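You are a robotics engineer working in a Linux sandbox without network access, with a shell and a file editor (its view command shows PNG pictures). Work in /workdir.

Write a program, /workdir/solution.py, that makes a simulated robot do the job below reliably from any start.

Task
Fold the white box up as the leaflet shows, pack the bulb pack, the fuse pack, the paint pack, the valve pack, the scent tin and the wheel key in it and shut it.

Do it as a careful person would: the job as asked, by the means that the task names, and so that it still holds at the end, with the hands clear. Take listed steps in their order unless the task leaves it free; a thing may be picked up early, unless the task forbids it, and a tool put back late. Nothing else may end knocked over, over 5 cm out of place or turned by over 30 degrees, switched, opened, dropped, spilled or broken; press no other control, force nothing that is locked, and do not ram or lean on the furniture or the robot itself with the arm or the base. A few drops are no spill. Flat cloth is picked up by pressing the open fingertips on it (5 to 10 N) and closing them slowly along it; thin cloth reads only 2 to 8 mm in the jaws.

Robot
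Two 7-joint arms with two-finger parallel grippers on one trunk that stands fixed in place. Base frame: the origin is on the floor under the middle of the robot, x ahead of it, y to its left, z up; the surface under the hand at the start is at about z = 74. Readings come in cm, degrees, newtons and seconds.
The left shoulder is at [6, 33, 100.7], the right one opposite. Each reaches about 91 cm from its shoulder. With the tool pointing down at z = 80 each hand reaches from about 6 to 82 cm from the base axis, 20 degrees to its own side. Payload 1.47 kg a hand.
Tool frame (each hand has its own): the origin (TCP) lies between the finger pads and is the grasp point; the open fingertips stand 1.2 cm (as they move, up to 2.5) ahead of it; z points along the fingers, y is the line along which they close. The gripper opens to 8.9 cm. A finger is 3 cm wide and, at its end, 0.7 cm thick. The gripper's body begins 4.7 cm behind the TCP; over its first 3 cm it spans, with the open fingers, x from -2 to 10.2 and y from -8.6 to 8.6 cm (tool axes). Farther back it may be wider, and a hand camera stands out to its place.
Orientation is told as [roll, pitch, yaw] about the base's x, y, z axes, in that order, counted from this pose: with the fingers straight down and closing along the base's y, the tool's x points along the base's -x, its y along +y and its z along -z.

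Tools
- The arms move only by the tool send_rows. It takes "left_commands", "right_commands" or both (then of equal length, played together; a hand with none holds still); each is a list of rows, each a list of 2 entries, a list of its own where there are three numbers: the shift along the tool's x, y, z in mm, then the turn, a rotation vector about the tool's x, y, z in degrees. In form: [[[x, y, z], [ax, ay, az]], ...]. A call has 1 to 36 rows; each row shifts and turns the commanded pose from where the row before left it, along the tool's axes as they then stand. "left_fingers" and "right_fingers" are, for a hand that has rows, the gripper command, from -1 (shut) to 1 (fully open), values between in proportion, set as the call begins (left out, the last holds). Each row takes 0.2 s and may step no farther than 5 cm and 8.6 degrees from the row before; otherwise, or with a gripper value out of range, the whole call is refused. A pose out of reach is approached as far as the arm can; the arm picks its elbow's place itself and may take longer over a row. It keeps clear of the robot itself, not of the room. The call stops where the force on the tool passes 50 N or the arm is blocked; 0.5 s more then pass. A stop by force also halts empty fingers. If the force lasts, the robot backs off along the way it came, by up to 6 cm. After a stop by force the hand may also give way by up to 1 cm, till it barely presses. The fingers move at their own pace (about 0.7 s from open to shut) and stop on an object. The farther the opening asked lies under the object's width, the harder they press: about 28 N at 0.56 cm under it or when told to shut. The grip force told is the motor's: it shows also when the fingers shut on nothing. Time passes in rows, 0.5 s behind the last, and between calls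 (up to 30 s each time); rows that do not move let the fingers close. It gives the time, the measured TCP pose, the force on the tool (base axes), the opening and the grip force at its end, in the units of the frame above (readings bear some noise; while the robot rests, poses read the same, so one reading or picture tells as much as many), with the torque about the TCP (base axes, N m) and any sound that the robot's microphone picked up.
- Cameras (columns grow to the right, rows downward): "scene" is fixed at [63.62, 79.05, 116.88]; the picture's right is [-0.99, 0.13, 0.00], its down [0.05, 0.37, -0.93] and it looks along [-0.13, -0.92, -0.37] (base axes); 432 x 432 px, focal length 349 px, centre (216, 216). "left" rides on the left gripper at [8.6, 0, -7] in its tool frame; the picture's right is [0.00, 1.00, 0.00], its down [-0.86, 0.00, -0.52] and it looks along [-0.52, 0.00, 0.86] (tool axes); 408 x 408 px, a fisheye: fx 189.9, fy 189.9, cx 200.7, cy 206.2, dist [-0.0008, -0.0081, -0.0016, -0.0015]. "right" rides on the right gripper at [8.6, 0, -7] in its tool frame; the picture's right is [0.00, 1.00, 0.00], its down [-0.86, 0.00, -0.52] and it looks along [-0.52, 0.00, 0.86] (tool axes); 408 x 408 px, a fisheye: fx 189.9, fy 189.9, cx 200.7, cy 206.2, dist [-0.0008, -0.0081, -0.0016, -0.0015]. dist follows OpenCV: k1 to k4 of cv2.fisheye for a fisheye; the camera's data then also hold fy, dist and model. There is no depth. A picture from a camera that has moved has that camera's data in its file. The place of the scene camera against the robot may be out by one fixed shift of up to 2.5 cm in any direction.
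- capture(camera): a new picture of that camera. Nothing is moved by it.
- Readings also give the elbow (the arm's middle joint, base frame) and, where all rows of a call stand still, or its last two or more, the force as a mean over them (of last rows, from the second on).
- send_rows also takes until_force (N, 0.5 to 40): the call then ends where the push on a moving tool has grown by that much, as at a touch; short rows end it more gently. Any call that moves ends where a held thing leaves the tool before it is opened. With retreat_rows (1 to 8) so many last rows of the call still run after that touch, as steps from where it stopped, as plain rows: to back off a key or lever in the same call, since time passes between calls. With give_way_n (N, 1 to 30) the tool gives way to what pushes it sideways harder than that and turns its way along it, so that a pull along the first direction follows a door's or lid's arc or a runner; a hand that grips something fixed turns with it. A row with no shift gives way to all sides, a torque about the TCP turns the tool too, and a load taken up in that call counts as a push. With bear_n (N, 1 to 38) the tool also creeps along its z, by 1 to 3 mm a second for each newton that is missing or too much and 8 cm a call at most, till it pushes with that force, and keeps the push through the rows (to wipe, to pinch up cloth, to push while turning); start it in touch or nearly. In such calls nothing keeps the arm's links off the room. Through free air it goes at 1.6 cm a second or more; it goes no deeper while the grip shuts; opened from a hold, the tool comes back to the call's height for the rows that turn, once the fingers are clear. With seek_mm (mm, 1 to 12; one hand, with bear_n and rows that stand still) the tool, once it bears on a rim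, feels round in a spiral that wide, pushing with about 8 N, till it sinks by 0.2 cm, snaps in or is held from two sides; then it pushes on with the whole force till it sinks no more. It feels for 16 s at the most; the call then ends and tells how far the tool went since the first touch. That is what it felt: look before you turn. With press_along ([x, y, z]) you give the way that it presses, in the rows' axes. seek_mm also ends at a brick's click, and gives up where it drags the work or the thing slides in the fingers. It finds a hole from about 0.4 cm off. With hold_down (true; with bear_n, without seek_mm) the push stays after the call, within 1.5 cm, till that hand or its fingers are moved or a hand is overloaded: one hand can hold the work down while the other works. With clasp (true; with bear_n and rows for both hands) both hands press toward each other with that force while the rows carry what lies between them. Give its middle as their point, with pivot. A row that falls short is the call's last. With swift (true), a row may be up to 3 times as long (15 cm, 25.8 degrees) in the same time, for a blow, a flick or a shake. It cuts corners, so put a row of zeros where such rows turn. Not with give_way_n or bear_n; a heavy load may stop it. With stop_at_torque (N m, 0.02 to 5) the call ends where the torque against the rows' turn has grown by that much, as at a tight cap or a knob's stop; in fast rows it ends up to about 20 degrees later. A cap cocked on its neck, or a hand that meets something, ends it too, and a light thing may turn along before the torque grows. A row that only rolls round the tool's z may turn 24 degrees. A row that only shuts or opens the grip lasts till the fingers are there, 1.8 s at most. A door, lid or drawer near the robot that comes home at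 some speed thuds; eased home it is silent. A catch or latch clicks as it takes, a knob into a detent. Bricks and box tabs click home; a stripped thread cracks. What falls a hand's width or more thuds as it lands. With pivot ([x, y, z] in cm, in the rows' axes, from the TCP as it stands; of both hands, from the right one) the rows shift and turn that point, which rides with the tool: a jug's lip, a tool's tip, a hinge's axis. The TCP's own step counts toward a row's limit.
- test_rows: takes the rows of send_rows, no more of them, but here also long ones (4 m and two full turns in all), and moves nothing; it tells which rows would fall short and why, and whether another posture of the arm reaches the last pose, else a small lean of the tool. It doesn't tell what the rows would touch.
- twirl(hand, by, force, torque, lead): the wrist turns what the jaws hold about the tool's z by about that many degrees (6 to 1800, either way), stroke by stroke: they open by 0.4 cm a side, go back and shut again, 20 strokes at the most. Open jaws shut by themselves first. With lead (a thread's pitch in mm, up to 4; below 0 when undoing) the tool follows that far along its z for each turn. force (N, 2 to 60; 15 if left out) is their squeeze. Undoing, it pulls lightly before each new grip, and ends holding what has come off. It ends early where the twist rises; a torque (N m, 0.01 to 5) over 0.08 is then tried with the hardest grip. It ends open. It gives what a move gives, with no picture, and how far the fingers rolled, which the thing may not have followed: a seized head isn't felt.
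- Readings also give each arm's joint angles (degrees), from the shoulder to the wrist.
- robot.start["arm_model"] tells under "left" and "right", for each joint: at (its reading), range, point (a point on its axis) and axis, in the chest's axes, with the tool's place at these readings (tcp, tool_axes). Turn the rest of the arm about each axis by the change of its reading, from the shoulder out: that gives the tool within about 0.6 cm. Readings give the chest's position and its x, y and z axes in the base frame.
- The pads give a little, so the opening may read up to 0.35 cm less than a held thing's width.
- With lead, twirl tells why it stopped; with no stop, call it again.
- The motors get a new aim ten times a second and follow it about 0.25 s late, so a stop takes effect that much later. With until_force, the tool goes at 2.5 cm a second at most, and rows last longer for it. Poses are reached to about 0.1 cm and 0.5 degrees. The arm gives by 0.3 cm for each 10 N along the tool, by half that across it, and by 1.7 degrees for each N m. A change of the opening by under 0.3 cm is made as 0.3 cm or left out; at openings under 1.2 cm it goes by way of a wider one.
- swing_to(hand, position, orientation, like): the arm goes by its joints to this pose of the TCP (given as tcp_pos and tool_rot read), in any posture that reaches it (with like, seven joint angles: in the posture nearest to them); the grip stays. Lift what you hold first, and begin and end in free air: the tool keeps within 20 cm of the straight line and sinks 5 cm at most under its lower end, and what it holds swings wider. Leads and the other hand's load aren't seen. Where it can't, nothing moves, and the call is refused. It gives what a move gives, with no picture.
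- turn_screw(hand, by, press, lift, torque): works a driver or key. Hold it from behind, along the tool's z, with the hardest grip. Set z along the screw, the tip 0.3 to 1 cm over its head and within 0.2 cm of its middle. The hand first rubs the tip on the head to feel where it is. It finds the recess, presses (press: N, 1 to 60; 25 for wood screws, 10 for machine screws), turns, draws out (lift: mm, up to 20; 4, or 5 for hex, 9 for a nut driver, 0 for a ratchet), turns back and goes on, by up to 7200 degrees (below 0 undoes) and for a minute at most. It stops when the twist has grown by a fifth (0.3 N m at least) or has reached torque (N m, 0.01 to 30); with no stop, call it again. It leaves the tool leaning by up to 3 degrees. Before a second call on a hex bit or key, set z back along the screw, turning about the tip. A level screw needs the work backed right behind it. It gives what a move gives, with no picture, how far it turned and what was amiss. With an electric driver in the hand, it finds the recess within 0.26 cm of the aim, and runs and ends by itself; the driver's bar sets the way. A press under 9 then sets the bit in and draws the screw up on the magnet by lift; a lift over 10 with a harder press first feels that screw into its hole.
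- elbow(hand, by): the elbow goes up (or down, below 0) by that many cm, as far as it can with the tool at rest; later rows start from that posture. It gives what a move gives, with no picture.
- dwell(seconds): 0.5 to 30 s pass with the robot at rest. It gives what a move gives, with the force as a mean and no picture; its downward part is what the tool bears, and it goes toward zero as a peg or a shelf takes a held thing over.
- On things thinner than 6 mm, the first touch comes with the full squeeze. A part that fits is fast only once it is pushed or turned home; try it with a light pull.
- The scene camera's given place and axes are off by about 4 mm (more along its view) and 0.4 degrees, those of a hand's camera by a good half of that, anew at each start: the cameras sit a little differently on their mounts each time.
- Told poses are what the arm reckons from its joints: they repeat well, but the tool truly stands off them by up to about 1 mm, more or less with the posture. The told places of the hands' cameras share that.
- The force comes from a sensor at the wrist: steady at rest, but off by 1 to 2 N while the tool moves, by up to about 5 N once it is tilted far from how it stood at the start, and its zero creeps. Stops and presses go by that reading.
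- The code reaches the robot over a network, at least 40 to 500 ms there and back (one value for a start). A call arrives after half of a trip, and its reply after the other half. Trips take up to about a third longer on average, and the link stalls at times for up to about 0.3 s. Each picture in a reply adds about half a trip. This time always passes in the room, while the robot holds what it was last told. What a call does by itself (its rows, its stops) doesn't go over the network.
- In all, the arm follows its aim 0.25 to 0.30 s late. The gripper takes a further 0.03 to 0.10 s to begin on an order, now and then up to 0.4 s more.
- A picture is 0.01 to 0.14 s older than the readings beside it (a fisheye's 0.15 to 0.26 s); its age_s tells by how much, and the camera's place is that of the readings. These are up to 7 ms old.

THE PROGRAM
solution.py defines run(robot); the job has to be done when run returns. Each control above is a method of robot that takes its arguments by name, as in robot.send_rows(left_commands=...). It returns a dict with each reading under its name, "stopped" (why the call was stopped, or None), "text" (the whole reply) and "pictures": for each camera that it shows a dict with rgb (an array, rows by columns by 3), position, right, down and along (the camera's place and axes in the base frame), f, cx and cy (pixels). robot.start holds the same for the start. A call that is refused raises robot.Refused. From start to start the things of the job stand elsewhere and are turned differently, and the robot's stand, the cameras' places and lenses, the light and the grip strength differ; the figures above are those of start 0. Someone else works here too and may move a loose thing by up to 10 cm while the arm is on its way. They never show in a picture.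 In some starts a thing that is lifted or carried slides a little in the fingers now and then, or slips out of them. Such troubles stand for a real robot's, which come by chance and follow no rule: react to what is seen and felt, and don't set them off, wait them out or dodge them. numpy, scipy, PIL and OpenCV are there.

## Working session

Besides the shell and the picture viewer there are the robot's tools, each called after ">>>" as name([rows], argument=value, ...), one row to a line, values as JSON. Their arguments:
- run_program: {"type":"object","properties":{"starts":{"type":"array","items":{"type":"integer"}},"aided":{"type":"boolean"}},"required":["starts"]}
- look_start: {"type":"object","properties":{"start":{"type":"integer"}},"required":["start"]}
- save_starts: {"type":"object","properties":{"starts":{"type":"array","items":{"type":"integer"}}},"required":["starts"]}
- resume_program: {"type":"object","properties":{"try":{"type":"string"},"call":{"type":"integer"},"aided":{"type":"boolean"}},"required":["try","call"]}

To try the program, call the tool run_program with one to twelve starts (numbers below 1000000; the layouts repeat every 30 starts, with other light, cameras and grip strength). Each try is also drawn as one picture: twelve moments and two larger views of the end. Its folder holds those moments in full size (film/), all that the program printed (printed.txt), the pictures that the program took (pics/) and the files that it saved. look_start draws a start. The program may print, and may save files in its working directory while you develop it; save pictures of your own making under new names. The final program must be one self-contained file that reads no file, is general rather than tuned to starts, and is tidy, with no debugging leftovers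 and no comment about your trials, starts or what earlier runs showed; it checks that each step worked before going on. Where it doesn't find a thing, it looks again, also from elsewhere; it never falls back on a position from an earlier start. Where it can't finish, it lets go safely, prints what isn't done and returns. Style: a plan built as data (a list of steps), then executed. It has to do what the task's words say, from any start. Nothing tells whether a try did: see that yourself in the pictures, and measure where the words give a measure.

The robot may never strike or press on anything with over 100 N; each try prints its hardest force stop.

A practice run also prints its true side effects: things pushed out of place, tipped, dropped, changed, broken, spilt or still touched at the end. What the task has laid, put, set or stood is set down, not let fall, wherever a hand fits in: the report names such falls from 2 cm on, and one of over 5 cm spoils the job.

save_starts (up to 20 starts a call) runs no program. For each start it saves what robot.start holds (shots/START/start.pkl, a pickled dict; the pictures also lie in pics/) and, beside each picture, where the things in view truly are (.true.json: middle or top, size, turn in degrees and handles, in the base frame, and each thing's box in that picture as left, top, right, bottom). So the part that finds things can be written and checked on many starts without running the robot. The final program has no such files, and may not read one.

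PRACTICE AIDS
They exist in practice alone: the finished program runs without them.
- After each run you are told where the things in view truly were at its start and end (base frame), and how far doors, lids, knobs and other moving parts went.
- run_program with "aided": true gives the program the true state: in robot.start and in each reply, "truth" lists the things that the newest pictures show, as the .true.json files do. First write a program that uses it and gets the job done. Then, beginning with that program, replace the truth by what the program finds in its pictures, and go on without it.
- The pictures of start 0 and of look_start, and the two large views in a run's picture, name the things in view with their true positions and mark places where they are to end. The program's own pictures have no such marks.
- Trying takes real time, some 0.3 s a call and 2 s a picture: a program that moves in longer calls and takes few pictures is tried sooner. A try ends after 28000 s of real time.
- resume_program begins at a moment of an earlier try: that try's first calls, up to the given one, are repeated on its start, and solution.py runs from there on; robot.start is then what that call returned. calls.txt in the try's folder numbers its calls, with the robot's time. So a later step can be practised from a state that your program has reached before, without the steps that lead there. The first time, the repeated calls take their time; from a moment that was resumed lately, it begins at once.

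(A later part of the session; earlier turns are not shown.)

View /workdir/tmp/m0.png

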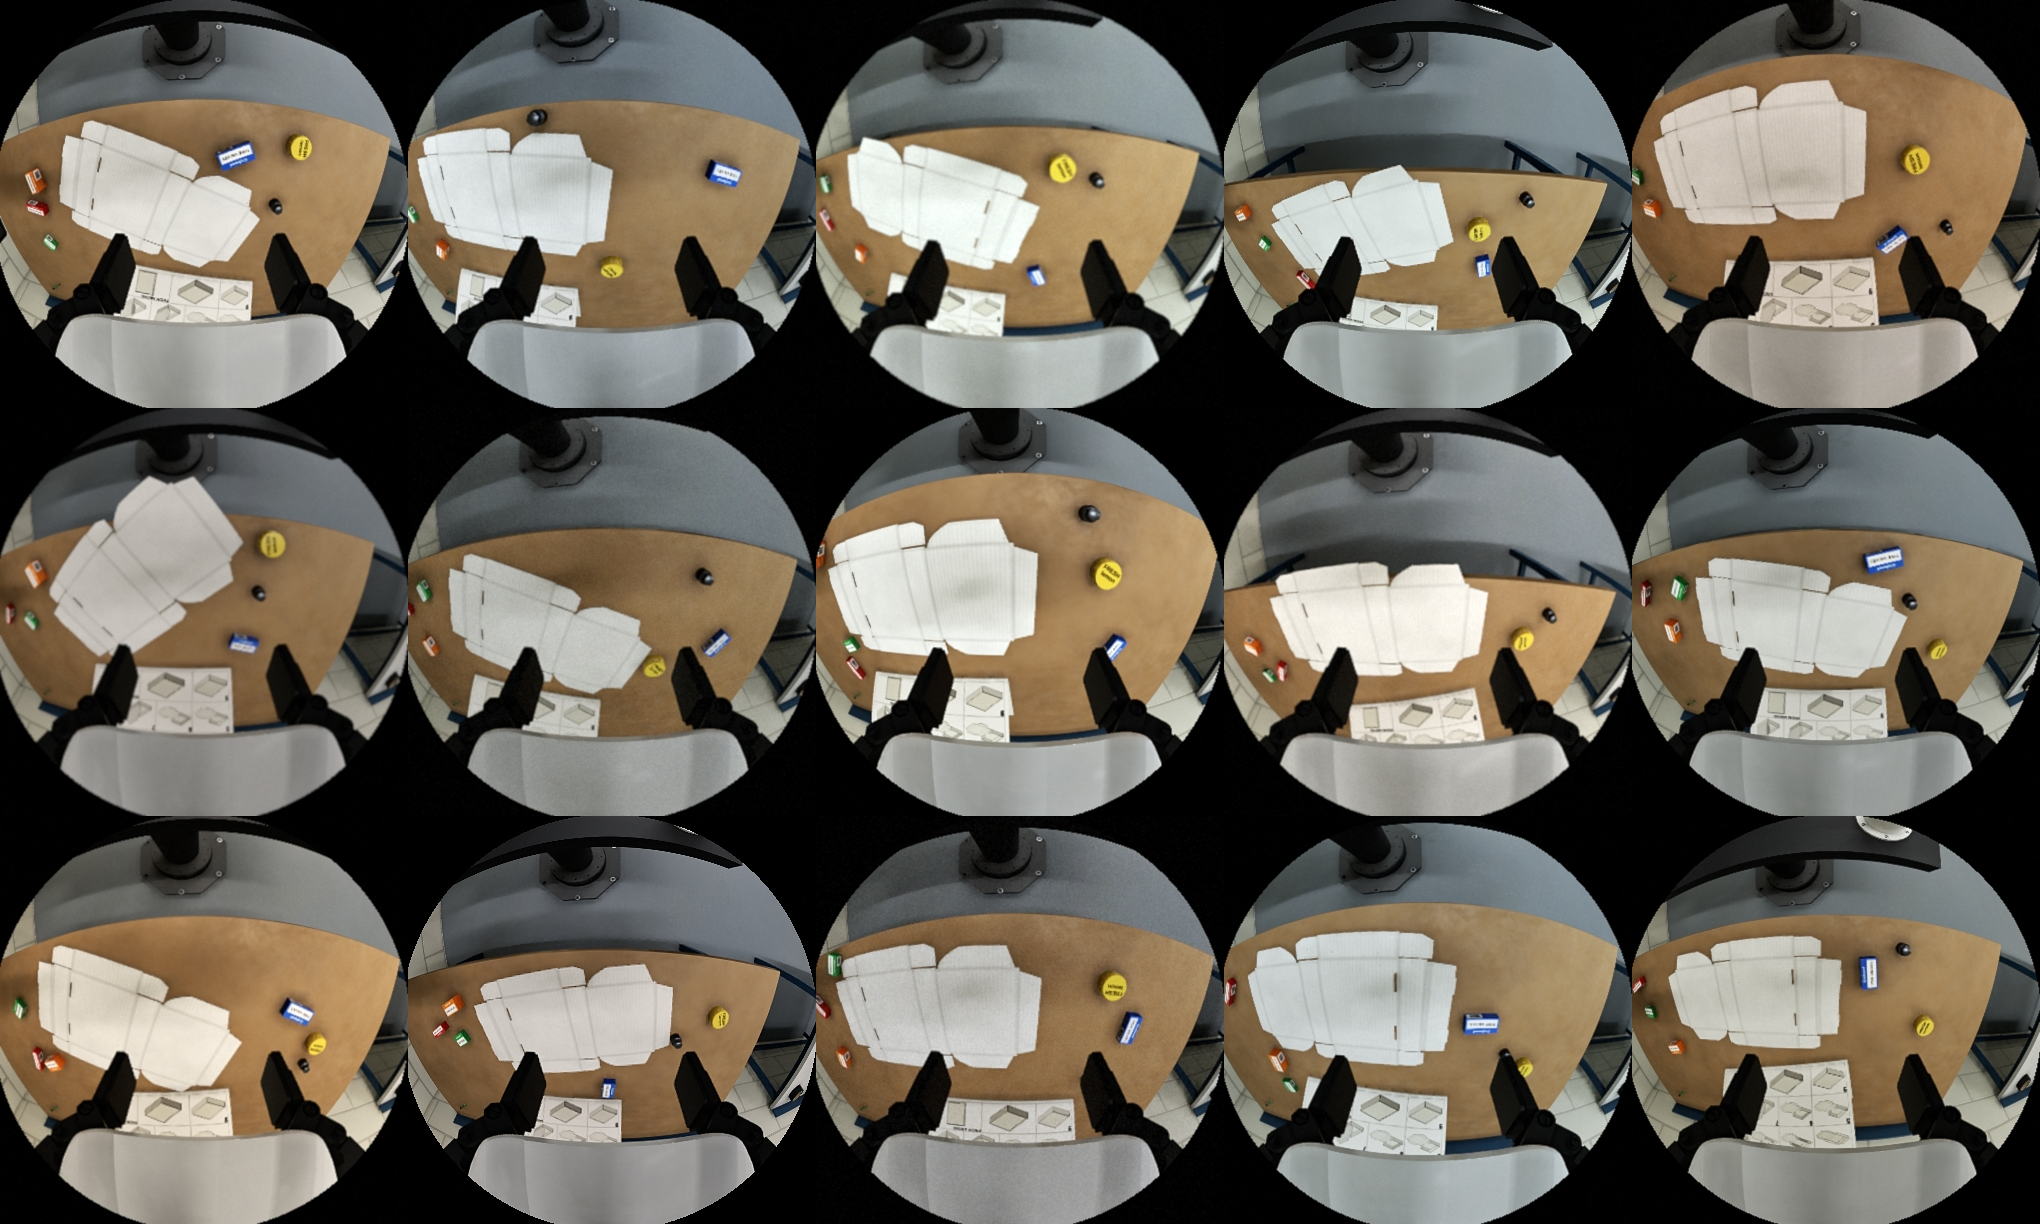

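View /workdir/tmp/m1.png

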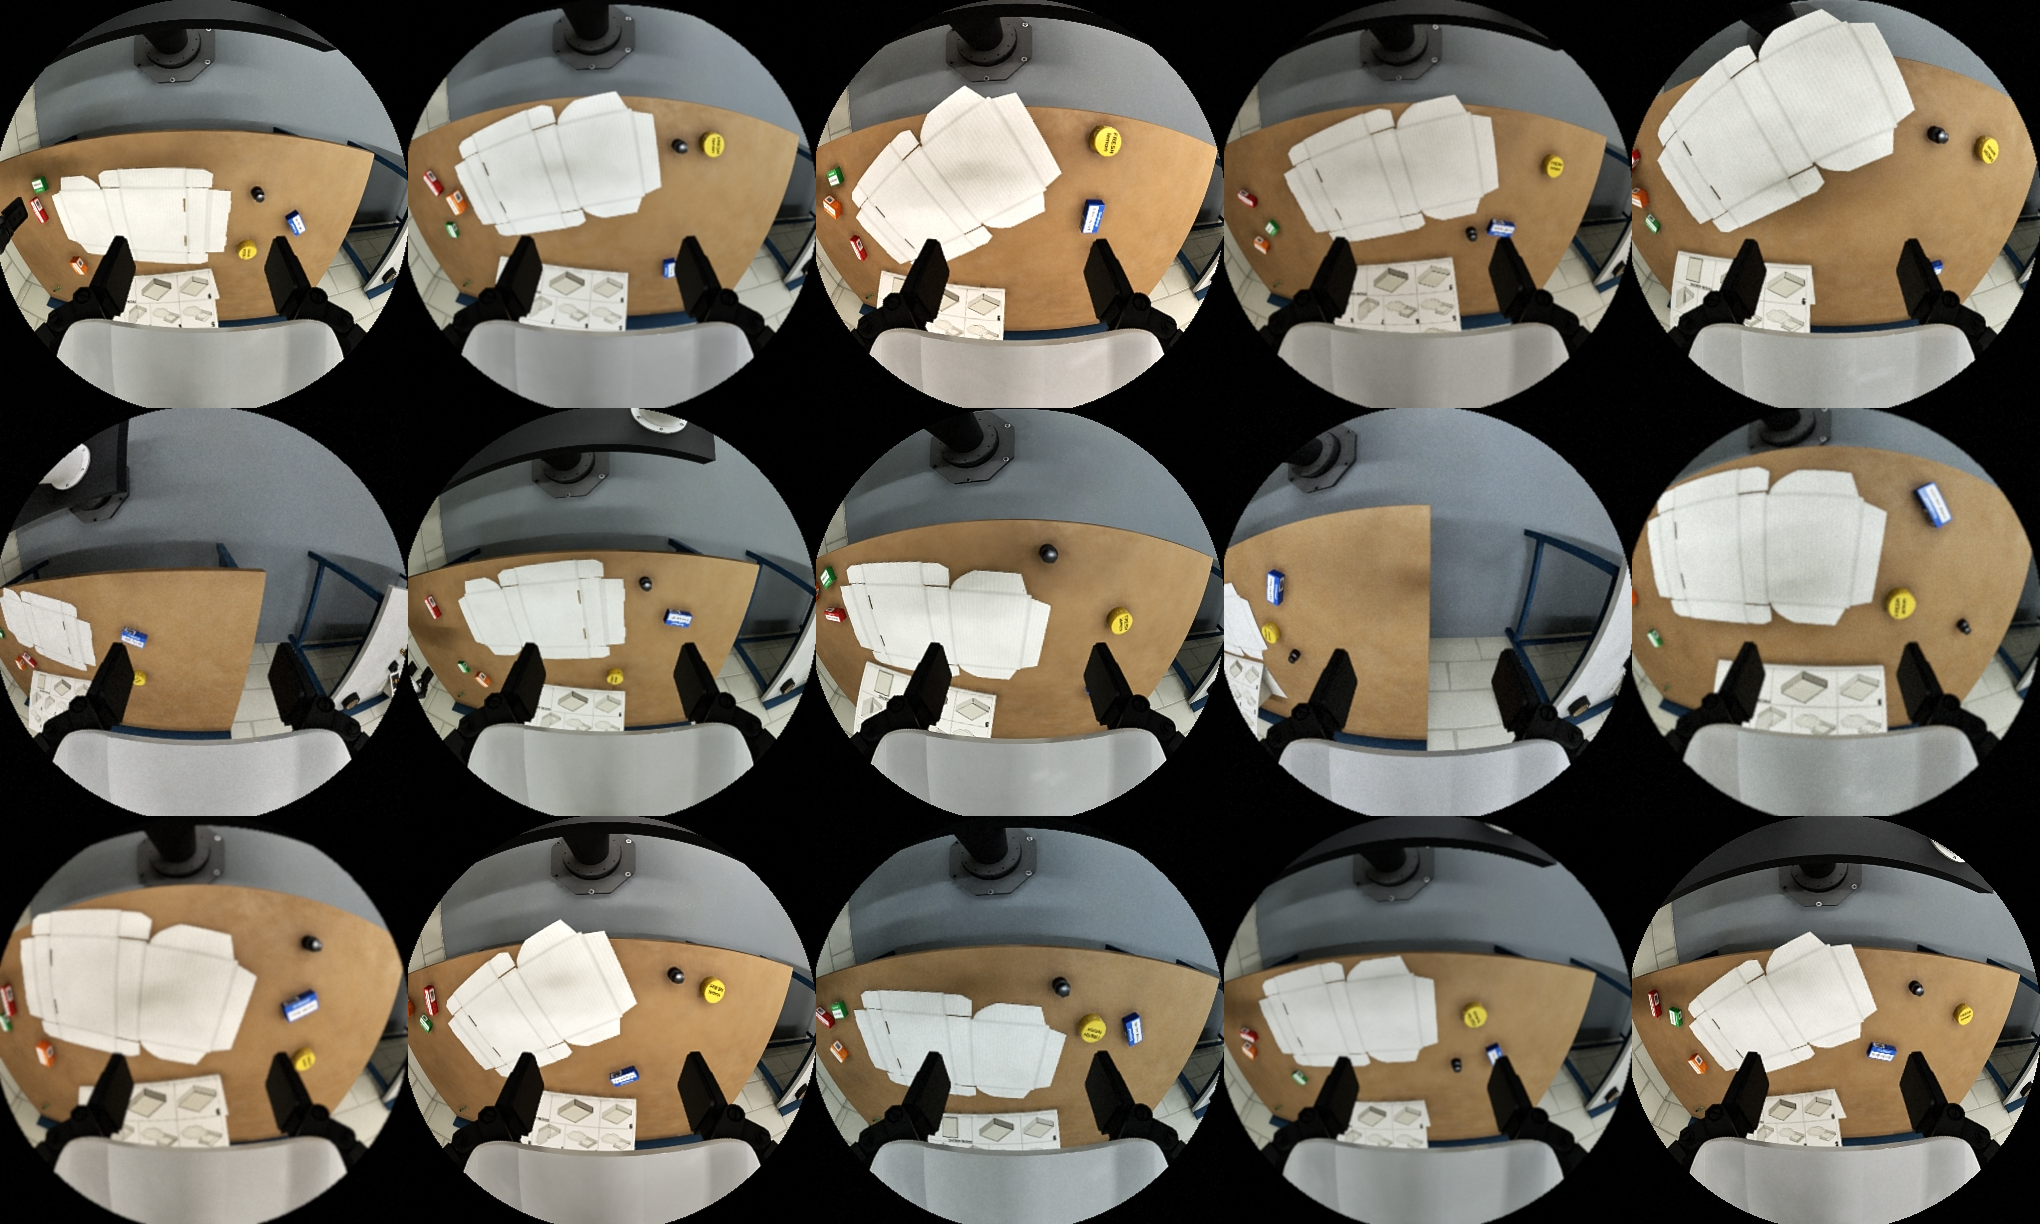

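```bash
cd /workdir; python3 -c "
import json,glob,numpy as np
from collections import defaultdict
acc=defaultdict(list)
for s in range(30):
    T={}
    for c in ['scene','left','right']:
        for t in json.load(open(f'shots/{s}/pics/000_{c}.true.json'))['things']: T[t['name']]=t
    b=T['white box']
    a=np.radians(b['yaw']); R=np.array([[np.cos(a),-np.sin(a),0],[np.sin(a),np.cos(a),0],[0,0,1]])
    c0=np.array(b['centre'])
    for n,t in T.items():
        if n.startswith('white box '):
            if 'centre' in t:
                acc[n].append(np.r_[R.T@(np.array(t['centre'])-c0),R.T@(np.array(t['pivot'])-c0),R.T@np.array(t['axis']),t['shut_open'], R.T@(np.array(t['handles'][0])-c0) if 'handles' in t else [0,0,0]])
            else: acc[n].append(R.T@(np.array(t['top'])-c0))
np.set_printoptions(precision=2,suppress=True,linewidth=200)
for n,v in acc.items(): print(n,len(v),np.mean(v,0))
"
python3 -c "
import json
for s in range(30):
    T={}
    for c in ['scene','left','right']:
        for t in json.load(open(f'/workdir/shots/{s}/pics/000_{c}.true.json'))['things']: T[t['name']]=t
    print(s,T['white box']['centre'][:2],T['white box']['yaw'],'|',' '.join(f'{n[:5]}{t[\"centre\"][:2]}' for n,t in T.items() if not n.startswith('white box')))
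"
```

```text
white box inside 30 [0.   0.18 0.2 ]
white box inner wall 13 [  0.04 -16.01   0.     0.03 -13.62   0.    -1.    -0.     0.    90.     0.     0.   -17.57   0.  ]
white box wall top 13 [  0.04 -13.3    0.     0.04 -12.97   0.    -1.    -0.     0.    90.     0.     0.     0.     0.  ]
white box front wall 11 [  0.02 -10.59   0.     0.04  -8.16   0.    -1.    -0.     0.    90.     0.     0.     0.     0.  ]
white box left front ear 21 [-12.54 -10.75   0.   -12.62  -7.83   0.    -1.    -0.     0.    90.     0.   -11.57 -13.04   0.  ]
white box left back ear 19 [-12.55  10.51   0.   -12.62   7.82   0.     1.     0.     0.    90.     0.   -11.6   12.57   0.  ]
white box left lid wing 24 [-11.57  20.94   0.    -9.71  20.63   0.    -0.     1.     0.    90.     0.   -12.9   22.03   0.  ]
white box right front ear 6 [ 12.62 -10.69   0.    12.68  -7.76   0.    -1.    -0.     0.    90.     0.    12.19 -12.94   0.  ]
white box left side 21 [-12.58   0.02   0.   -10.16   0.     0.    -0.     1.     0.    90.     0.     0.     0.     0.  ]
white box lid flap 24 [-0.   30.24  0.   -0.   28.27  0.    1.    0.    0.   90.    0.   -0.01 31.47  0.  ]
white box lid 25 [-0.01 20.63  0.    0.   12.97  0.    1.    0.    0.   90.    0.    0.    0.    0.  ]
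white box back wall 24 [ 0.01 10.59  0.    0.    8.16  0.    1.   -0.    0.   90.    0.    0.    0.    0.  ]
white box right lid wing 19 [11.54 20.95  0.    9.7  20.64  0.    0.   -1.    0.   90.    0.   12.9  22.05  0.  ]
white box right side 6 [12.62  0.04  0.   10.19  0.04  0.    0.   -1.    0.   90.    0.    0.    0.    0.  ]
white box right back ear 12 [12.54 10.53  0.   12.62  7.83  0.    1.    0.    0.   90.    0.   12.13 12.59  0.  ]
0 [56.6, -8.9] -25.0 | bulb [50.1, -35.8] fuse [73.3, -42.0] paint[58.9, -40.0] valve[46.9, 16.1] scent[44.0, 29.5] wheel[58.3, 26.6]
1 [62.6, -14.9] -6.0 | bulb [80.9, -36.2] fuse [68.1, -47.3] paint[52.2, -49.0] valve[57.4, 39.4] scent[81.6, 18.1] wheel[48.2, 5.9]
2 [60.8, 14.4] 160.0 | bulb [76.1, -24.8] fuse [48.9, -29.3] paint[62.6, -38.9] valve[80.5, 35.5] scent[48.5, 38.4] wheel[50.8, 46.3]
3 [64.6, -5.6] 15.0 | bulb [55.4, -37.5] fuse [68.3, -33.9] paint[84.5, -22.2] valve[72.8, 37.0] scent[59.4, 33.1] wheel[51.3, 43.5]
4 [55.6, -17.9] 2.0 | bulb [65.3, -46.1] fuse [54.6, -50.1] paint[40.7, -52.1] valve[74.1, 22.4] scent[54.4, 23.7] wheel[70.5, 36.3]
5 [54.5, -8.8] 37.0 | bulb [44.7, -30.1] fuse [60.0, -41.8] paint[57.2, -55.0] valve[66.1, 24.3] scent[41.2, 27.3] wheel[52.1, 25.9]
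6 [61.3, 2.9] -23.0 | bulb [68.7, -33.4] fuse [49.6, -23.8] paint[54.1, -40.2] valve[65.2, 52.1] scent[71.4, 36.8] wheel[48.5, 43.8]
7 [57.3, -21.2] 0.0 | bulb [42.4, -41.3] fuse [70.6, -40.9] paint[81.1, -46.0] valve[69.5, 29.3] scent[51.7, 23.0] wheel[42.0, 18.7]
8 [58.1, -1.5] 2.0 | bulb [64.9, -37.2] fuse [79.7, -39.0] paint[74.9, -28.5] valve[82.7, 43.5] scent[59.6, 41.0] wheel[53.2, 46.5]
9 [61.4, 8.6] -11.0 | bulb [63.4, -23.0] fuse [50.6, -13.9] paint[50.7, -31.6] valve[46.2, 34.3] scent[69.0, 52.9] wheel[54.8, 41.0]
10 [56.3, -14.6] -23.0 | bulb [69.8, -34.7] fuse [51.5, -41.6] paint[69.7, -43.1] valve[53.5, 29.4] scent[62.0, 37.1] wheel[69.0, 36.2]
11 [60.2, -0.9] 6.0 | bulb [51.4, -27.2] fuse [63.1, -29.7] paint[60.0, -39.5] valve[80.9, 16.1] scent[55.6, 43.9] wheel[62.5, 33.3]
12 [54.6, -20.2] -1.0 | bulb [68.9, -48.5] fuse [39.7, -35.8] paint[50.3, -49.8] valve[57.1, 32.7] scent[47.6, 25.5] wheel[73.0, 25.9]
13 [55.5, 11.2] 176.0 | bulb [71.2, -18.9] fuse [83.5, -21.2] paint[48.2, -31.2] valve[58.7, 35.9] scent[72.0, 50.0] wheel[67.5, 43.7]
14 [50.1, 5.3] 178.0 | bulb [66.3, -34.0] fuse [52.0, -43.1] paint[40.9, -45.3] valve[43.5, 29.8] scent[57.1, 46.4] wheel[37.7, 37.2]
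15 [63.9, 3.3] 179.0 | bulb [83.0, -29.4] fuse [51.0, -32.0] paint[59.6, -36.9] valve[63.5, 40.6] scent[72.2, 27.7] wheel[54.8, 27.9]
16 [58.8, -12.9] 12.0 | bulb [63.2, -35.1] fuse [74.3, -44.7] paint[56.5, -44.4] valve[87.4, 27.3] scent[49.2, 30.4] wheel[50.4, 23.0]
17 [57.1, -9.1] 31.0 | bulb [53.9, -38.1] fuse [45.3, -31.7] paint[69.3, -34.8] valve[56.6, 30.2] scent[40.8, 29.9] wheel[66.6, 34.1]
18 [54.1, -3.3] 14.0 | bulb [74.9, -47.7] fuse [66.7, -36.7] paint[55.4, -43.6] valve[65.3, 32.9] scent[47.1, 43.2] wheel[66.5, 24.9]
19 [46.3, 3.4] 25.0 | bulb [54.0, -30.8] fuse [63.4, -30.5] paint[43.9, -29.4] valve[77.3, 48.8] scent[44.2, 53.0] wheel[43.3, 40.2]
20 [55.2, 11.7] 166.0 | bulb [75.0, -25.7] fuse [57.4, -32.2] paint[71.1, -14.0] valve[54.5, 45.8] scent[71.7, 43.5] wheel[69.4, 33.8]
21 [58.2, 7.8] -177.0 | bulb [87.7, -29.8] fuse [82.4, -38.7] paint[53.5, -39.7] valve[57.7, 40.5] scent[79.9, 24.2] wheel[48.1, 30.7]
22 [61.4, -2.8] -5.0 | bulb [50.0, -35.7] fuse [47.1, -24.1] paint[57.7, -26.7] valve[84.2, 46.6] scent[59.0, 45.1] wheel[46.3, 28.7]
23 [63.5, -19.6] -2.0 | bulb [59.4, -58.9] fuse [48.7, -43.0] paint[45.9, -31.6] valve[53.3, 27.1] scent[65.2, 19.7] wheel[72.5, 24.7]
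24 [57.5, -1.0] -5.0 | bulb [64.7, -36.9] fuse [79.2, -31.6] paint[47.6, -33.4] valve[49.6, 39.5] scent[67.8, 35.7] wheel[73.3, 53.2]
25 [47.1, -13.7] -12.0 | bulb [64.1, -32.3] fuse [54.4, -49.5] paint[47.4, -41.1] valve[51.1, 29.0] scent[64.8, 34.2] wheel[39.1, 28.7]
26 [60.1, -18.6] 25.0 | bulb [51.2, -60.3] fuse [58.5, -51.6] paint[50.6, -42.6] valve[75.1, 12.4] scent[49.9, 30.3] wheel[47.4, 21.3]
27 [62.8, -10.6] -6.0 | bulb [64.7, -43.3] fuse [50.8, -33.8] paint[52.5, -43.7] valve[56.5, 37.6] scent[55.8, 27.1] wheel[47.4, 19.8]
28 [57.4, -12.4] 5.0 | bulb [68.1, -48.5] fuse [79.0, -26.8] paint[61.0, -44.0] valve[66.8, 36.3] scent[54.1, 28.3] wheel[69.3, 25.7]
29 [55.7, -15.6] 24.0 | bulb [68.6, -38.5] fuse [50.8, -40.0] paint[45.7, -48.7] valve[61.7, 19.8] scent[50.0, 41.4] wheel[43.7, 25.4]
```

```bash
cd /workdir; cat > camlib.py <<'EOF'
import numpy as np, cv2, json
from PIL import Image
def load(path):
    c=json.load(open(path.replace('.png','.json')))
    c={k:(np.array(v,float) if isinstance(v,list) else v) for k,v in c.items()}
    c['rgb']=np.array(Image.open(path).convert('RGB'))
    return c
def axes(c): return np.array([c['right'],c['down'],c['along']],float)
def project(c,P):
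    q=(np.asarray(P,float)-c['position'])@axes(c).T
    if 'dist' in c:
        r=np.hypot(q[...,0],q[...,1])+1e-12; th=np.arctan2(r,q[...,2]); k=c['dist']; t2=th*th
        d=th*(1+t2*(k[0]+t2*(k[1]+t2*(k[2]+t2*k[3]))))
        return np.stack([c['cx']+c['f']*d*q[...,0]/r,c['cy']+c['fy']*d*q[...,1]/r],-1)
    return np.stack([c['cx']+c['f']*q[...,0]/q[...,2],c['cy']+c['f']*q[...,1]/q[...,2]],-1)
def rays(c,uv):
    uv=np.asarray(uv,float)
    x=(uv[...,0]-c['cx'])/c['f']; y=(uv[...,1]-c['cy'])/c.get('fy',c['f'])
    if 'dist' in c:
        d=np.hypot(x,y)+1e-12; th=d.copy(); k=c['dist']
        for _ in range(8):
            t2=th*th; th=d/(1+t2*(k[0]+t2*(k[1]+t2*(k[2]+t2*k[3]))))
        q=np.stack([np.sin(th)*x/d,np.sin(th)*y/d,np.cos(th)],-1)
    else:
        q=np.stack([x,y,np.ones_like(x)],-1); q/=np.linalg.norm(q,axis=-1,keepdims=True)
    return q@axes(c)
def onplane(c,uv,z):
    d=rays(c,uv); t=(z-c['position'][2])/d[...,2]
    return c['position']+d*t[...,None]
def warp(c,origin,ex,ey,w,h,res):
    u,v=np.meshgrid(np.arange(int(w/res))*res,np.arange(int(h/res))*res)
    P=np.asarray(origin)+u[...,None]*np.asarray(ex)+v[...,None]*np.asarray(ey)
    uv=project(c,P).astype(np.float32)
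    return cv2.remap(c['rgb'],uv[...,0],uv[...,1],cv2.INTER_CUBIC)
EOF
python3 -c "
from camlib import *
c=load('shots/0/pics/000_left.png')
print(onplane(c,np.array([[408,797],[757,845],[550,297],[300,330],[1170,415],[800,945]])/3,74))
c=load('shots/0/pics/000_scene.png')
print(onplane(c,np.array([[340,693],[90,990]])/3,74))
"
```

```text
[[ 80.36775219 -11.00209657  74.        ]
 [ 88.47819816  26.01026966  74.        ]
 [ 35.99604667   5.80544383  74.        ]
 [ 36.22951382 -11.41170251  74.        ]
 [ 36.41216768  63.48409534  74.        ]
 [117.14367841  38.81243255  74.        ]]
[[ 81.10956982 -18.66899628  74.        ]
 [ 90.21030852  23.95196501  74.        ]]
```

```bash
cd /workdir; cat > dev.py <<'EOF'
import numpy as np, cv2
from scipy.spatial.transform import Rotation as Rot
np.set_printoptions(precision=2, suppress=True, linewidth=200)
R0 = np.diag([-1.0, 1.0, -1.0])
def rpy(r, p, y):
    return Rot.from_euler('xyz', [r, p, y], degrees=True).as_matrix() @ R0
def to_rpy(R):
    return Rot.from_matrix(R @ R0).as_euler('xyz', degrees=True)
def rot(axis, deg):
    a = np.asarray(axis, float)
    return Rot.from_rotvec(a / np.linalg.norm(a) * np.radians(deg)).as_matrix()
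def turn(Ra, Rb):
    return np.degrees(Rot.from_matrix(Ra.T @ Rb).as_rotvec())
class Rig:
    def __init__(s, robot):
        s.r = robot; s.last = robot.start
        s.cmd = {h: s.pose(h) for h in ('left', 'right')}
    def pose(s, h):
        return np.array(s.last[h + '_tcp_pos'], float), rpy(*s.last[h + '_tool_rot'])
    def force(s, h):
        return np.array(s.last[h + '_contact_force'], float)
    def show(s, tag, hands=('left', 'right')):
        L = s.last
        print(f"[{tag}] t={L['t']}", ' | '.join(f"{h[0]} p{L[h+'_tcp_pos']} r{L[h+'_tool_rot']} F{L[h+'_contact_force']} g{L[h+'_finger_gap']}/{L[h+'_grip_force']}" for h in hands), 'STOP ' + str(L['stopped']) if L['stopped'] else '', L.get('sound', ''))
    def go(s, left=None, right=None, lf=None, rf=None, step=4.0, ang=8.0, still=0, **kw):
        ways = {h: w for h, w in (('left', left), ('right', right)) if w is not None}
        ways = {h: ([w] if isinstance(w, tuple) else list(w)) for h, w in ways.items()}
        n = max(len(w) for w in ways.values())
        cur = {h: s.cmd[h] for h in ways}
        seq = {h: [] for h in ways}
        for i in range(n):
            tgt = {h: (w[min(i, len(w) - 1)] if w else cur[h]) for h, w in ways.items()}
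            k = 1
            for h in ways:
                k = max(k, int(np.ceil(np.linalg.norm(tgt[h][0] - cur[h][0]) / step)), int(np.ceil(np.linalg.norm(turn(cur[h][1], tgt[h][1])) / ang)))
            for h in ways:
                v = np.radians(turn(cur[h][1], tgt[h][1]))
                for j in range(1, k + 1):
                    seq[h].append((cur[h][0] + (np.asarray(tgt[h][0], float) - cur[h][0]) * j / k, cur[h][1] @ Rot.from_rotvec(v * j / k).as_matrix()))
                cur[h] = seq[h][-1]
        for h in ways:
            seq[h] += [cur[h]] * still
        N = len(next(iter(seq.values())))
        for a in range(0, N, 36):
            args = dict(kw)
            for h in ways:
                p, R = s.cmd[h]; rows = []
                for q, Q in seq[h][a:a + 36]:
                    rows.append([[float(x) for x in R.T @ (q - p) * 10], [float(x) for x in turn(R, Q)]])
                    p, R = q, Q
                args[h + '_commands'] = rows
                f = lf if h == 'left' else rf
                if f is not None: args[h + '_fingers'] = float(f)
                s.cmd[h] = (p, R)
            s.last = s.r.send_rows(**args)
            if s.last['stopped'] or any(k in kw for k in ('bear_n', 'give_way_n')):
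                for h in ways: s.cmd[h] = s.pose(h)
                if s.last['stopped']: break
        return s.last
    def cap(s, cam):
        r = s.r.capture(camera=cam)
        s.capr = r
        return r['pictures'][cam]
def P(x, y, z, r=0, p=0, w=0):
    return np.array([x, y, z], float), rpy(r, p, w)
EOF
cat > e1.py <<'EOF'
def run(robot):
    g = Rig(robot)
    print([m for m in dir(robot) if not m.startswith('_')])
    r = g.go(left=P(66,5,104,0,-35,12), right=P(45,-35,104))
    print(r.keys()); print(r['text'])
    g.cap('left')
    print(g.capr.keys()); print(g.capr['text'])
    r = g.go(left=P(80,5,100,0,-25,12)); g.show('a'); g.cap('left')
    r = g.go(left=P(84,-6,98,0,-20,12)); g.show('a'); g.cap('left')
    r = g.go(left=P(86,14,98,0,-20,12)); g.show('a'); g.cap('left')
    r = g.go(left=P(78,4,88,0,-20,12), lf=1); g.show('a'); g.cap('left')
    r = g.go(left=P(60,0,104,0,20,0)); g.show('a'); g.cap('left')
    r = g.go(left=P(62,-12,92,0,20,-25)); g.show('a'); g.cap('left')
    r = g.go(left=P(68,8,92,0,20,-25)); g.show('a'); g.cap('left')
    r = g.go(left=P(60,40,80), lf=-1); g.show('a'); g.cap('left'); g.cap('scene')
    r = g.go(left=P(60,40,72), until_force=3, step=0.3); print(r['text'])
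    r = g.go(left=P(60,40,80), lf=1); g.show('a')
    r = g.go(left=P(60,40,72), until_force=3, step=0.3); g.show('open'); g.cap('scene')
    r = g.go(left=P(60,40,80), lf=0); g.show('a')
    r = g.go(left=P(60,40,72), until_force=3, step=0.3); g.show('half'); g.cap('scene')
    r = g.go(left=P(60,40,80), lf=-1); g.show('a')
    r = g.go(left=P(62,48,95,0,0,90)); g.show('a'); g.cap('scene')
    r = g.go(left=P(62,48,95,0,0,90), lf=1, still=4); g.show('a'); g.cap('scene')
    r = g.go(left=P(62,48,95,0,0,0)); g.show('a'); g.cap('scene')
EOF
cat dev.py e1.py > solution.py
```

```text
(no output)
```

>>> run_program(starts=[0], aided=true)

```text
start 0: the program ran to its end; ended at 48 s after 33 calls; force stops 0; side effects: none; picture: runs/003_start0/film.png
truly, at the start (base frame, cm): white box middle [56.6, -8.9, 74.1], turned -25.0 degrees; bulb pack middle [50.1, -35.8, 75.7], turned 9.0 degrees; white box inside top [56.7, -8.7, 74.3], turned -25.0 degrees; fuse pack middle [73.3, -42.0, 75.0], turned -138.0 degrees; paint pack middle [58.9, -40.0, 75.3], turned 77.0 degrees; valve pack middle [46.9, 16.1, 75.1], turned -67.0 degrees; scent tin middle [44.0, 29.5, 75.3], turned 1.0 degrees; wheel key middle [58.3, 26.6, 75.8], turned 89.0 degrees; white box inner wall middle [49.9, -23.4, 74.1], turned to 0.0 degrees (shut 90.0, open 0.0); white box wall top middle [51.0, -21.0, 74.1], turned to -0.0 degrees (shut 90.0, open 0.0); white box front wall middle [52.2, -18.5, 74.1], turned to -0.0 degrees (shut 90.0, open 0.0); white box left front ear middle [40.7, -13.4, 74.1], turned to -0.0 degrees (shut 90.0, open 0.0); white box left back ear middle [49.6, 5.9, 74.1], turned to 0.0 degrees (shut 90.0, open 0.0); white box left lid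 wing middle [54.8, 15.0, 74.1], turned to 0.0 degrees (shut 90.0, open 0.0); white box right front ear middle [63.5, -23.9, 74.1], turned to -0.0 degrees (shut 90.0, open 0.0); white box left side middle [45.2, -3.6, 74.1], turned to 0.0 degrees (shut 90.0, open 0.0)
truly, at the end (base frame, cm): white box middle [56.6, -8.9, 74.1], turned -25.0 degrees; bulb pack middle [50.1, -35.8, 75.7], turned 9.0 degrees; white box inside top [56.7, -8.7, 74.3], turned -25.0 degrees; fuse pack middle [73.3, -42.0, 75.0], turned -138.0 degrees; paint pack middle [58.9, -40.0, 75.3], turned 77.0 degrees; valve pack middle [46.9, 16.1, 75.1], turned -67.0 degrees; scent tin middle [44.0, 29.5, 75.3], turned 1.0 degrees; wheel key middle [58.3, 26.6, 75.8], turned 89.0 degrees; white box inner wall middle [49.9, -23.4, 74.1], turned to 0.0 degrees (shut 90.0, open 0.0); white box wall top middle [51.0, -21.0, 74.1], turned to -0.0 degrees (shut 90.0, open 0.0); white box front wall middle [52.2, -18.5, 74.1], turned to -0.0 degrees (shut 90.0, open 0.0); white box lid flap middle [69.2, 18.6, 74.1], turned to 0.0 degrees (shut 90.0, open 0.0); white box right front ear middle [63.5, -23.9, 74.1], turned to -0.0 degrees (shut 90.0, open 0.0); white box left front ear middle [40.7, -13.4, 74.1], turned to -0.0 degrees (shut 90.0, open 0.0); white box left lid wing middle [54.8, 15.0, 74.1], turned to 0.0 degrees (shut 90.0, open 0.0); white box right side middle [68.0, -14.1, 74.1], turned to 0.0 degrees (shut 90.0, open 0.0)
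truly, parts that move: white box inner wall turns from 90 (shut) to 0 (open) degrees: 0 at the start, 0 to 0 on the way, 0 at the end; white box wall top turns from 90 (shut) to 0 (open) degrees: -0 at the start, -0 to -0 on the way, -0 at the end; white box front wall turns from 90 (shut) to 0 (open) degrees: -0 at the start, -0 to -0 on the way, -0 at the end; white box left front ear turns from 90 (shut) to 0 (open) degrees: -0 at the start, -0 to -0 on the way, -0 at the end; white box left back ear turns from 90 (shut) to 0 (open) degrees: 0 at the start, 0 to 0 on the way, 0 at the end; white box left lid wing turns from 90 (shut) to 0 (open) degrees: 0 at the start, 0 to 0 on the way, 0 at the end; white box right front ear turns from 90 (shut) to 0 (open) degrees: -0 at the start, -0 to -0 on the way, -0 at the end; white box left side turns from 90 (shut) to 0 (open) degrees: 0 at the start, 0 to 0 on the way, 0 at the end
4.6
left_tcp_pos: [57.03, 51.27, 76.61]
left_tool_rot: [1.1, -5.6, -0.2]
left_contact_force: [-0.4, 0.1, 0.4]
left_torque: [0.0, -0.02, 0.0]
left_finger_gap: 0.0
left_grip_force: 22.8
left_joint angles: [-64.5, 39.7, 46.9, 114.5, -44.7, 38.9, -170.3]
left_elbow: [18.7, 50.7, 121.0]
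right_tcp_pos: [44.98, -35.05, 103.96]
right_tool_rot: [0.0, 0.0, 0.0]
right_contact_force: [0.0, -0.1, 0.4]
right_torque: [0.02, -0.01, -0.01]
right_finger_gap: 8.87
right_grip_force: 0.0
right_joint angles: [76.4, -43.5, -57.7, 120.0, -35.7, 87.5, -150.7]
right_elbow: [6.1, -51.68, 123.89]
left joints allow a turn about the tool's z of: [10.0, -360.0]
chest position: [0.01, -0.01, 100.71]
chest axes: [[1.0, 0.0, 0.0], [0.0, 1.0, 0.0], [0.0, 0.0, 1.0]]
stopped in row 16 (left hand): the force on the tool changed by as much as was asked; the commanded pose now lies on the row's line, as far along as the tool got
[a] t=26.1 l p[60.0, 40.15, 80.07] r[0.2, -0.1, 0.1] F[0.3, 0.4, -0.1] g8.87/0.2 | r p[44.99, -35.04, 103.96] r[0.0, 0.0, 0.0] F[0.2, -0.1, 0.2] g8.87/0.0  
[open] t=30.4 l p[59.97, 40.13, 75.29] r[0.1, -0.1, 0.0] F[-0.2, 0.2, 0.5] g8.87/0.5 | r p[44.98, -35.05, 103.96] r[0.0, 0.0, 0.0] F[0.1, 0.0, 0.3] g8.87/0.0 STOP stopped in row 18 (left hand): the force on the tool changed by as much as was asked; the commanded pose now lies on the row's line, as far along as the tool got 
[a] t=31.9 l p[59.94, 39.94, 79.95] r[0.0, 0.0, 0.0] F[-0.2, -0.1, -0.3] g4.39/0.0 | r p[44.99, -35.04, 103.96] r[0.0, 0.0, 0.0] F[-0.1, 0.0, 0.1] g8.87/0.1  
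[half] t=35.4 l p[60.03, 39.99, 76.43] r[0.0, 0.0, 0.0] F[0.2, 0.2, 0.3] g4.39/0.1 | r p[44.99, -35.05, 103.96] r[0.0, 0.0, 0.0] F[0.3, -0.1, 0.3] g8.87/0.1 STOP stopped in row 14 (left hand): the force on the tool changed by as much as was asked; the commanded pose now lies on the row's line, as far along as the tool got 
[a] t=37.2 l p[59.97, 40.0, 79.97] r[0.0, 0.0, 0.1] F[-0.2, 0.0, -0.1] g0.0/22.9 | r p[44.99, -35.05, 103.96] r[0.0, 0.0, 0.0] F[0.3, 0.2, -0.3] g8.87/0.0  
[a] t=40.3 l p[61.94, 48.01, 95.05] r[-0.2, 0.0, 90.0] F[0.1, 0.1, -0.1] g0.0/22.9 | r p[44.98, -35.05, 103.96] r[0.0, 0.0, 0.0] F[0.3, 0.2, 0.2] g8.87/0.0  
[a] t=43.0 l p[61.96, 48.04, 94.98] r[-0.1, 0.0, 89.9] F[-0.1, 0.0, -0.1] g8.87/0.0 | r p[44.99, -35.05, 103.96] r[0.0, 0.0, 0.0] F[0.2, 0.0, 0.2] g8.87/0.1  
[a] t=47.2 l p[61.99, 47.94, 95.09] r[0.2, -0.1, 0.3] F[0.0, 0.1, 0.0] g8.87/0.1 | r p[44.98, -35.05, 103.96] r[0.0, 0.0, 0.0] F[0.3, 0.0, 0.1] g8.87/0.0
```

```bash
cd /workdir; ls runs/003_start0 runs/003_start0/*/; head -c 5000 runs/003_start0/printed.txt; cat runs/003_start0/calls.txt | cut -c1-150 | head
```

```text
runs/003_start0:
calls.txt
film
film.png
pics
printed.txt
solution.py

runs/003_start0/film/:
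00_0s.png
01_5s.png
02_12s.png
03_20s.png
04_21s.png
05_26s.png
06_31s.png
07_36s.png
08_41s.png
09_43s.png
10_47s.png
11_48s.png

runs/003_start0/pics/:
000_left.json
000_left.png
000_right.json
000_right.png
000_scene.json
000_scene.png
002_left.json
002_left.png
004_left.json
004_left.png
007_left.json
007_left.png
009_left.json
009_left.png
011_left.json
011_left.png
014_left.json
014_left.png
016_left.json
016_left.png
018_left.json
018_left.png
021_left.json
021_left.png
022_scene.json
022_scene.png
027_scene.json
027_scene.png
030_scene.json
030_scene.png
033_scene.json
033_scene.png
035_scene.json
035_scene.png
037_scene.json
037_scene.png
['Refused', 'start']
dict_keys(['stopped', 'text', 't', 'left_tcp_pos', 'left_tool_rot', 'left_contact_force', 'left_torque', 'left_finger_gap', 'left_grip_force', 'left_joint angles', 'left_elbow', 'right_tcp_pos', 'right_tool_rot', 'right_contact_force', 'right_torque', 'right_finger_gap', 'right_grip_force', 'right_joint angles', 'right_elbow', "left joints allow a turn about the tool's z of", "right joints allow a turn about the tool's z of", 'chest position', 'chest axes', 'truth', 'pictures'])
t: 1.9
left_tcp_pos: [65.94, 4.88, 104.13]
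left_tool_rot: [-0.2, -34.8, 11.9]
left_contact_force: [-0.3, -0.1, 0.8]
left_torque: [0.0, 0.01, 0.0]
left_finger_gap: 8.87
left_grip_force: 0.0
left_joint angles: [31.0, 17.8, 0.0, 92.8, -31.9, 47.0, -119.7]
left_elbow: [17.99, 25.82, 126.99]
right_tcp_pos: [44.95, -35.07, 103.99]
right_tool_rot: [0.1, -0.1, 0.0]
right_contact_force: [0.0, 0.2, 0.2]
right_torque: [-0.04, 0.01, 0.0]
right_finger_gap: 8.87
right_grip_force: 0.1
right_joint angles: [76.3, -43.7, -57.6, 120.1, -35.7, 87.4, -150.6]
right_elbow: [6.01, -51.79, 123.78]
left joints allow a turn about the tool's z of: [60.0, -340.0]
right joints allow a turn about the tool's z of: [360.0, -50.0]
chest position: [-0.0, -0.01, 100.71]
chest axes: [[1.0, -0.0001, 0.0001], [0.0001, 1.0, 0.0], [-0.0001, 0.0, 1.0]]
dict_keys(['stopped', 'text', 'taken', 'truth', 'pictures'])
taken
[a] t=3.9 l p[78.64, 5.08, 100.21] r[-0.1, -25.6, 11.8] F[0.3, 0.6, -0.3] g8.87/0.0 | r p[45.01, -35.06, 103.99] r[0.0, 0.0, -0.1] F[-0.1, 0.1, -0.1] g8.87/0.0  
[a] t=5.1 l p[78.64, 4.97, 100.21] r[-0.1, -25.7, 11.9] F[-0.1, 0.0, 0.1] g8.87/0.0 | r p[45.01, -35.05, 103.99] r[0.0, 0.0, 0.0] F[0.1, -0.1, 0.2] g8.87/0.0  
[a] t=7.6 l p[80.62, 24.91, 100.81] r[-0.1, -25.7, 11.9] F[0.0, 0.1, -0.1] g8.87/0.1 | r p[45.02, -35.04, 103.99] r[0.0, 0.0, 0.0] F[0.1, 0.1, 0.0] g8.87/0.1  
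[a] t=9.8 l p[73.58, 15.11, 89.85] r[-0.1, -25.8, 11.9] F[0.0, -0.2, 0.0] g8.87/0.1 | r p[45.01, -35.06, 103.99] r[0.0, 0.0, 0.0] F[0.1, -0.1, 0.1] g8.87/0.0  
[a] t=12.2 l p[54.2, 10.87, 103.92] r[1.3, 14.0, 0.4] F[-0.1, 0.3, -0.4] g8.87/0.1 | r p[45.02, -35.05, 103.98] r[0.0, 0.0, 0.0] F[0.1, 0.0, 0.1] g8.87/0.3  
[a] t=14.3 l p[57.46, -0.84, 92.09] r[3.5, 15.4, -24.1] F[-0.2, 0.0, 0.4] g8.87/0.0 | r p[45.0, -35.03, 103.99] r[0.0, 0.0, 0.0] F[0.1, 0.1, 0.3] g8.87/0.0  
[a] t=16.8 l p[63.39, 19.25, 93.01] r[3.5, 15.4, -23.9] F[0.0, 1.0, -0.5] g8.87/0.0 | r p[45.01, -35.0, 104.01] r[0.0, 0.0, 0.0] F[0.0, 0.2, 0.0] g8.87/0.1  
[a] t=20.0 l p[56.53, 51.34, 80.8] r[1.1, -5.7, -0.2] F[-0.3, -0.2, 0.1] g0.0/23.2 | r p[44.99, -35.05, 104.0] r[0.0, 0.0, 0.0] F[0.1, 0.1, 0.2] g8.87/0.2  
t: 24.6
left_tcp_pos: [57.03, 51.27, 76.61]
left_tool_rot: [1.1, -5.6, -0.2]
left_contact_force: [-0.4, 0.1, 0.4]
left_torque: [0.0, -0.02, 0.0]
left_finger_gap: 0.0
left_grip_force: 22.8
left_joint angles: [-64.5, 39.7, 46.9, 114.5, -44.7, 38.9, -170.3]
left_elbow: [18.7, 50.7, 121.0]
right_tcp_pos: [44.98, -35.05, 103.96]
right_tool_rot: [0.0, 0.0, 0.0]
right_contact_force: [0.0, -0.1, 0.4]
right_torque: [0.02, -0.01, -0.01]
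right_finger_gap: 8.87
right_grip_force: 0.0
right_joint angles: [76.4, -43.5, -57.7, 120.0, -35.7, 87.5, -150.7]
right_elbow: [6.1, -51.68, 123.89]
left joints allow a turn about the tool's z of: [10.0, -360.0]
chest position: [0.01, -0.01, 100.71]
chest axes: [[1.0, 0.0, 0.0], [0.0, 1.0, 0.0], [0.0, 0.0, 1.0]]
stopped in row 16 (left hand): the force on the tool changed by as much as was asked; the commanded pose now lies on the row's line, as far along as the tool got
[a] t=26.1 l p[60.0, 40.15, 80.07] r[0.2, -0.1, 0.1] F[0.3, 0.4, -0.1] g8.87/0.2 | r p[44.99, -35.04, 103.96] r[0.0, 0.0, 0.0] F[0.2, -0.1, 0.2] g8.87/0.0  
[open] t=30.4 l p[59.97, 40.13, 75.29] r[0.1, -0.1, 0.0] F[-0.2, 0.2, 0.5] g8.87/0.5 | r p[44.98, -35.05, 103.96] r[0.0, 0.0, 0.0] F[0.1, 0.0, 0.3] g8.87/0.0 STOP stopped in row 18 (left hand): the force on the tool changed by as much as was asked; the commanded pose now lies on the row's line, as far along as the tool got 
[a] t=31.9 l p[59.94, 39.94, 79.95] r[0.0, 0.0, 0.0] F[-0.2, -0.1, -0.3] g4.39/0.0 | r p[44.99, -35.04, 103.96] r[0.0, 0.0, 0.0] F[-0.1, 0.0, 0.1] g8.87/0.1  
[half] t=35.4 l p[60.03, 39.99, 76.43] r[0.0, 0.0, 0.0] F[0.2, 0.2, 0.3] g4.39/0.1 | r p[44.99, -35.05, 103.96] r[0.0, 0.0, 0.0] F[0.3, -0.1, 0.3] g8.87/0.1 STOP stopped in row 14 (left hand): the force on the tool changed by as much as was asked; the commanded pose now lies on the row's line, as far along as the tool got 
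[a] t=37.2 l p[59.97, 40.0, 79.97] r[0.0, 0.0, 0.1] F[-0.2, 0.0, -0.1] g0.0/22.9 | r p[44.99, -35.05, 103.96] r[0.0, 0.0, 0.0] F[0.3, 0.2, -0.3] g8.87/0.0  
[a] t=40.3 l p[61.94, 48.01, 95.05] r[-0.2, 0.0, 90.0] F[0.1, 0.1, -0.1] g0.0/22.9 | r p[44.98, -35.05, 103.96] r[0.0, 0.0, 0.0] F[0.3, 0.2, 0.2] g8.87/0.0  
[a] t=43.0 l p[61.96, 48.04, 94.98] r[-0.1, 0.0, 89.9] F[-0.1, 0.0, -0.1] g8.87/0.0 | r p[44.99, -35.05, 103.96] r[0.0, 0.0, 0.0] F[0.2, 0.0, 01 1.9 s send_rows
2 2.1 s capture
3 3.9 s send_rows
4 4.1 s capture
5 5.1 s send_rows
6 5.3 s capture
7 7.6 s send_rows
8 7.8 s capture
9 9.8 s send_rows
10 10.0 s capture
```

```bash
cd /workdir; cat > mont.py <<'EOF'
import sys
from PIL import Image, ImageDraw
def mont(files,out,cols=3,scale=1.5,crop=None):
    ims=[Image.open(f).convert('RGB') for f in files]
    if crop: ims=[i.crop(crop) for i in ims]
    w=int(max(i.width for i in ims)*scale); h=int(max(i.height for i in ims)*scale)
    cols=min(cols,len(ims))
    M=Image.new('RGB',(w*cols,h*((len(ims)+cols-1)//cols)))
    for k,i in enumerate(ims):
        j=i.resize((int(i.width*scale),int(i.height*scale)),Image.LANCZOS)
        ImageDraw.Draw(j).text((3,3),files[k].split('/')[-1],fill=(255,0,0))
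        M.paste(j,(w*(k%cols),h*(k//cols)))
    M.save(out)
if __name__=='__main__':
    mont(sys.argv[4:],sys.argv[1],int(sys.argv[2]),float(sys.argv[3]))
EOF
cd runs/003_start0/pics; python3 ../../../mont.py /workdir/tmp/a.png 2 2 002_left.png 004_left.png 009_left.png 011_left.png
```

```text
(no output)
```

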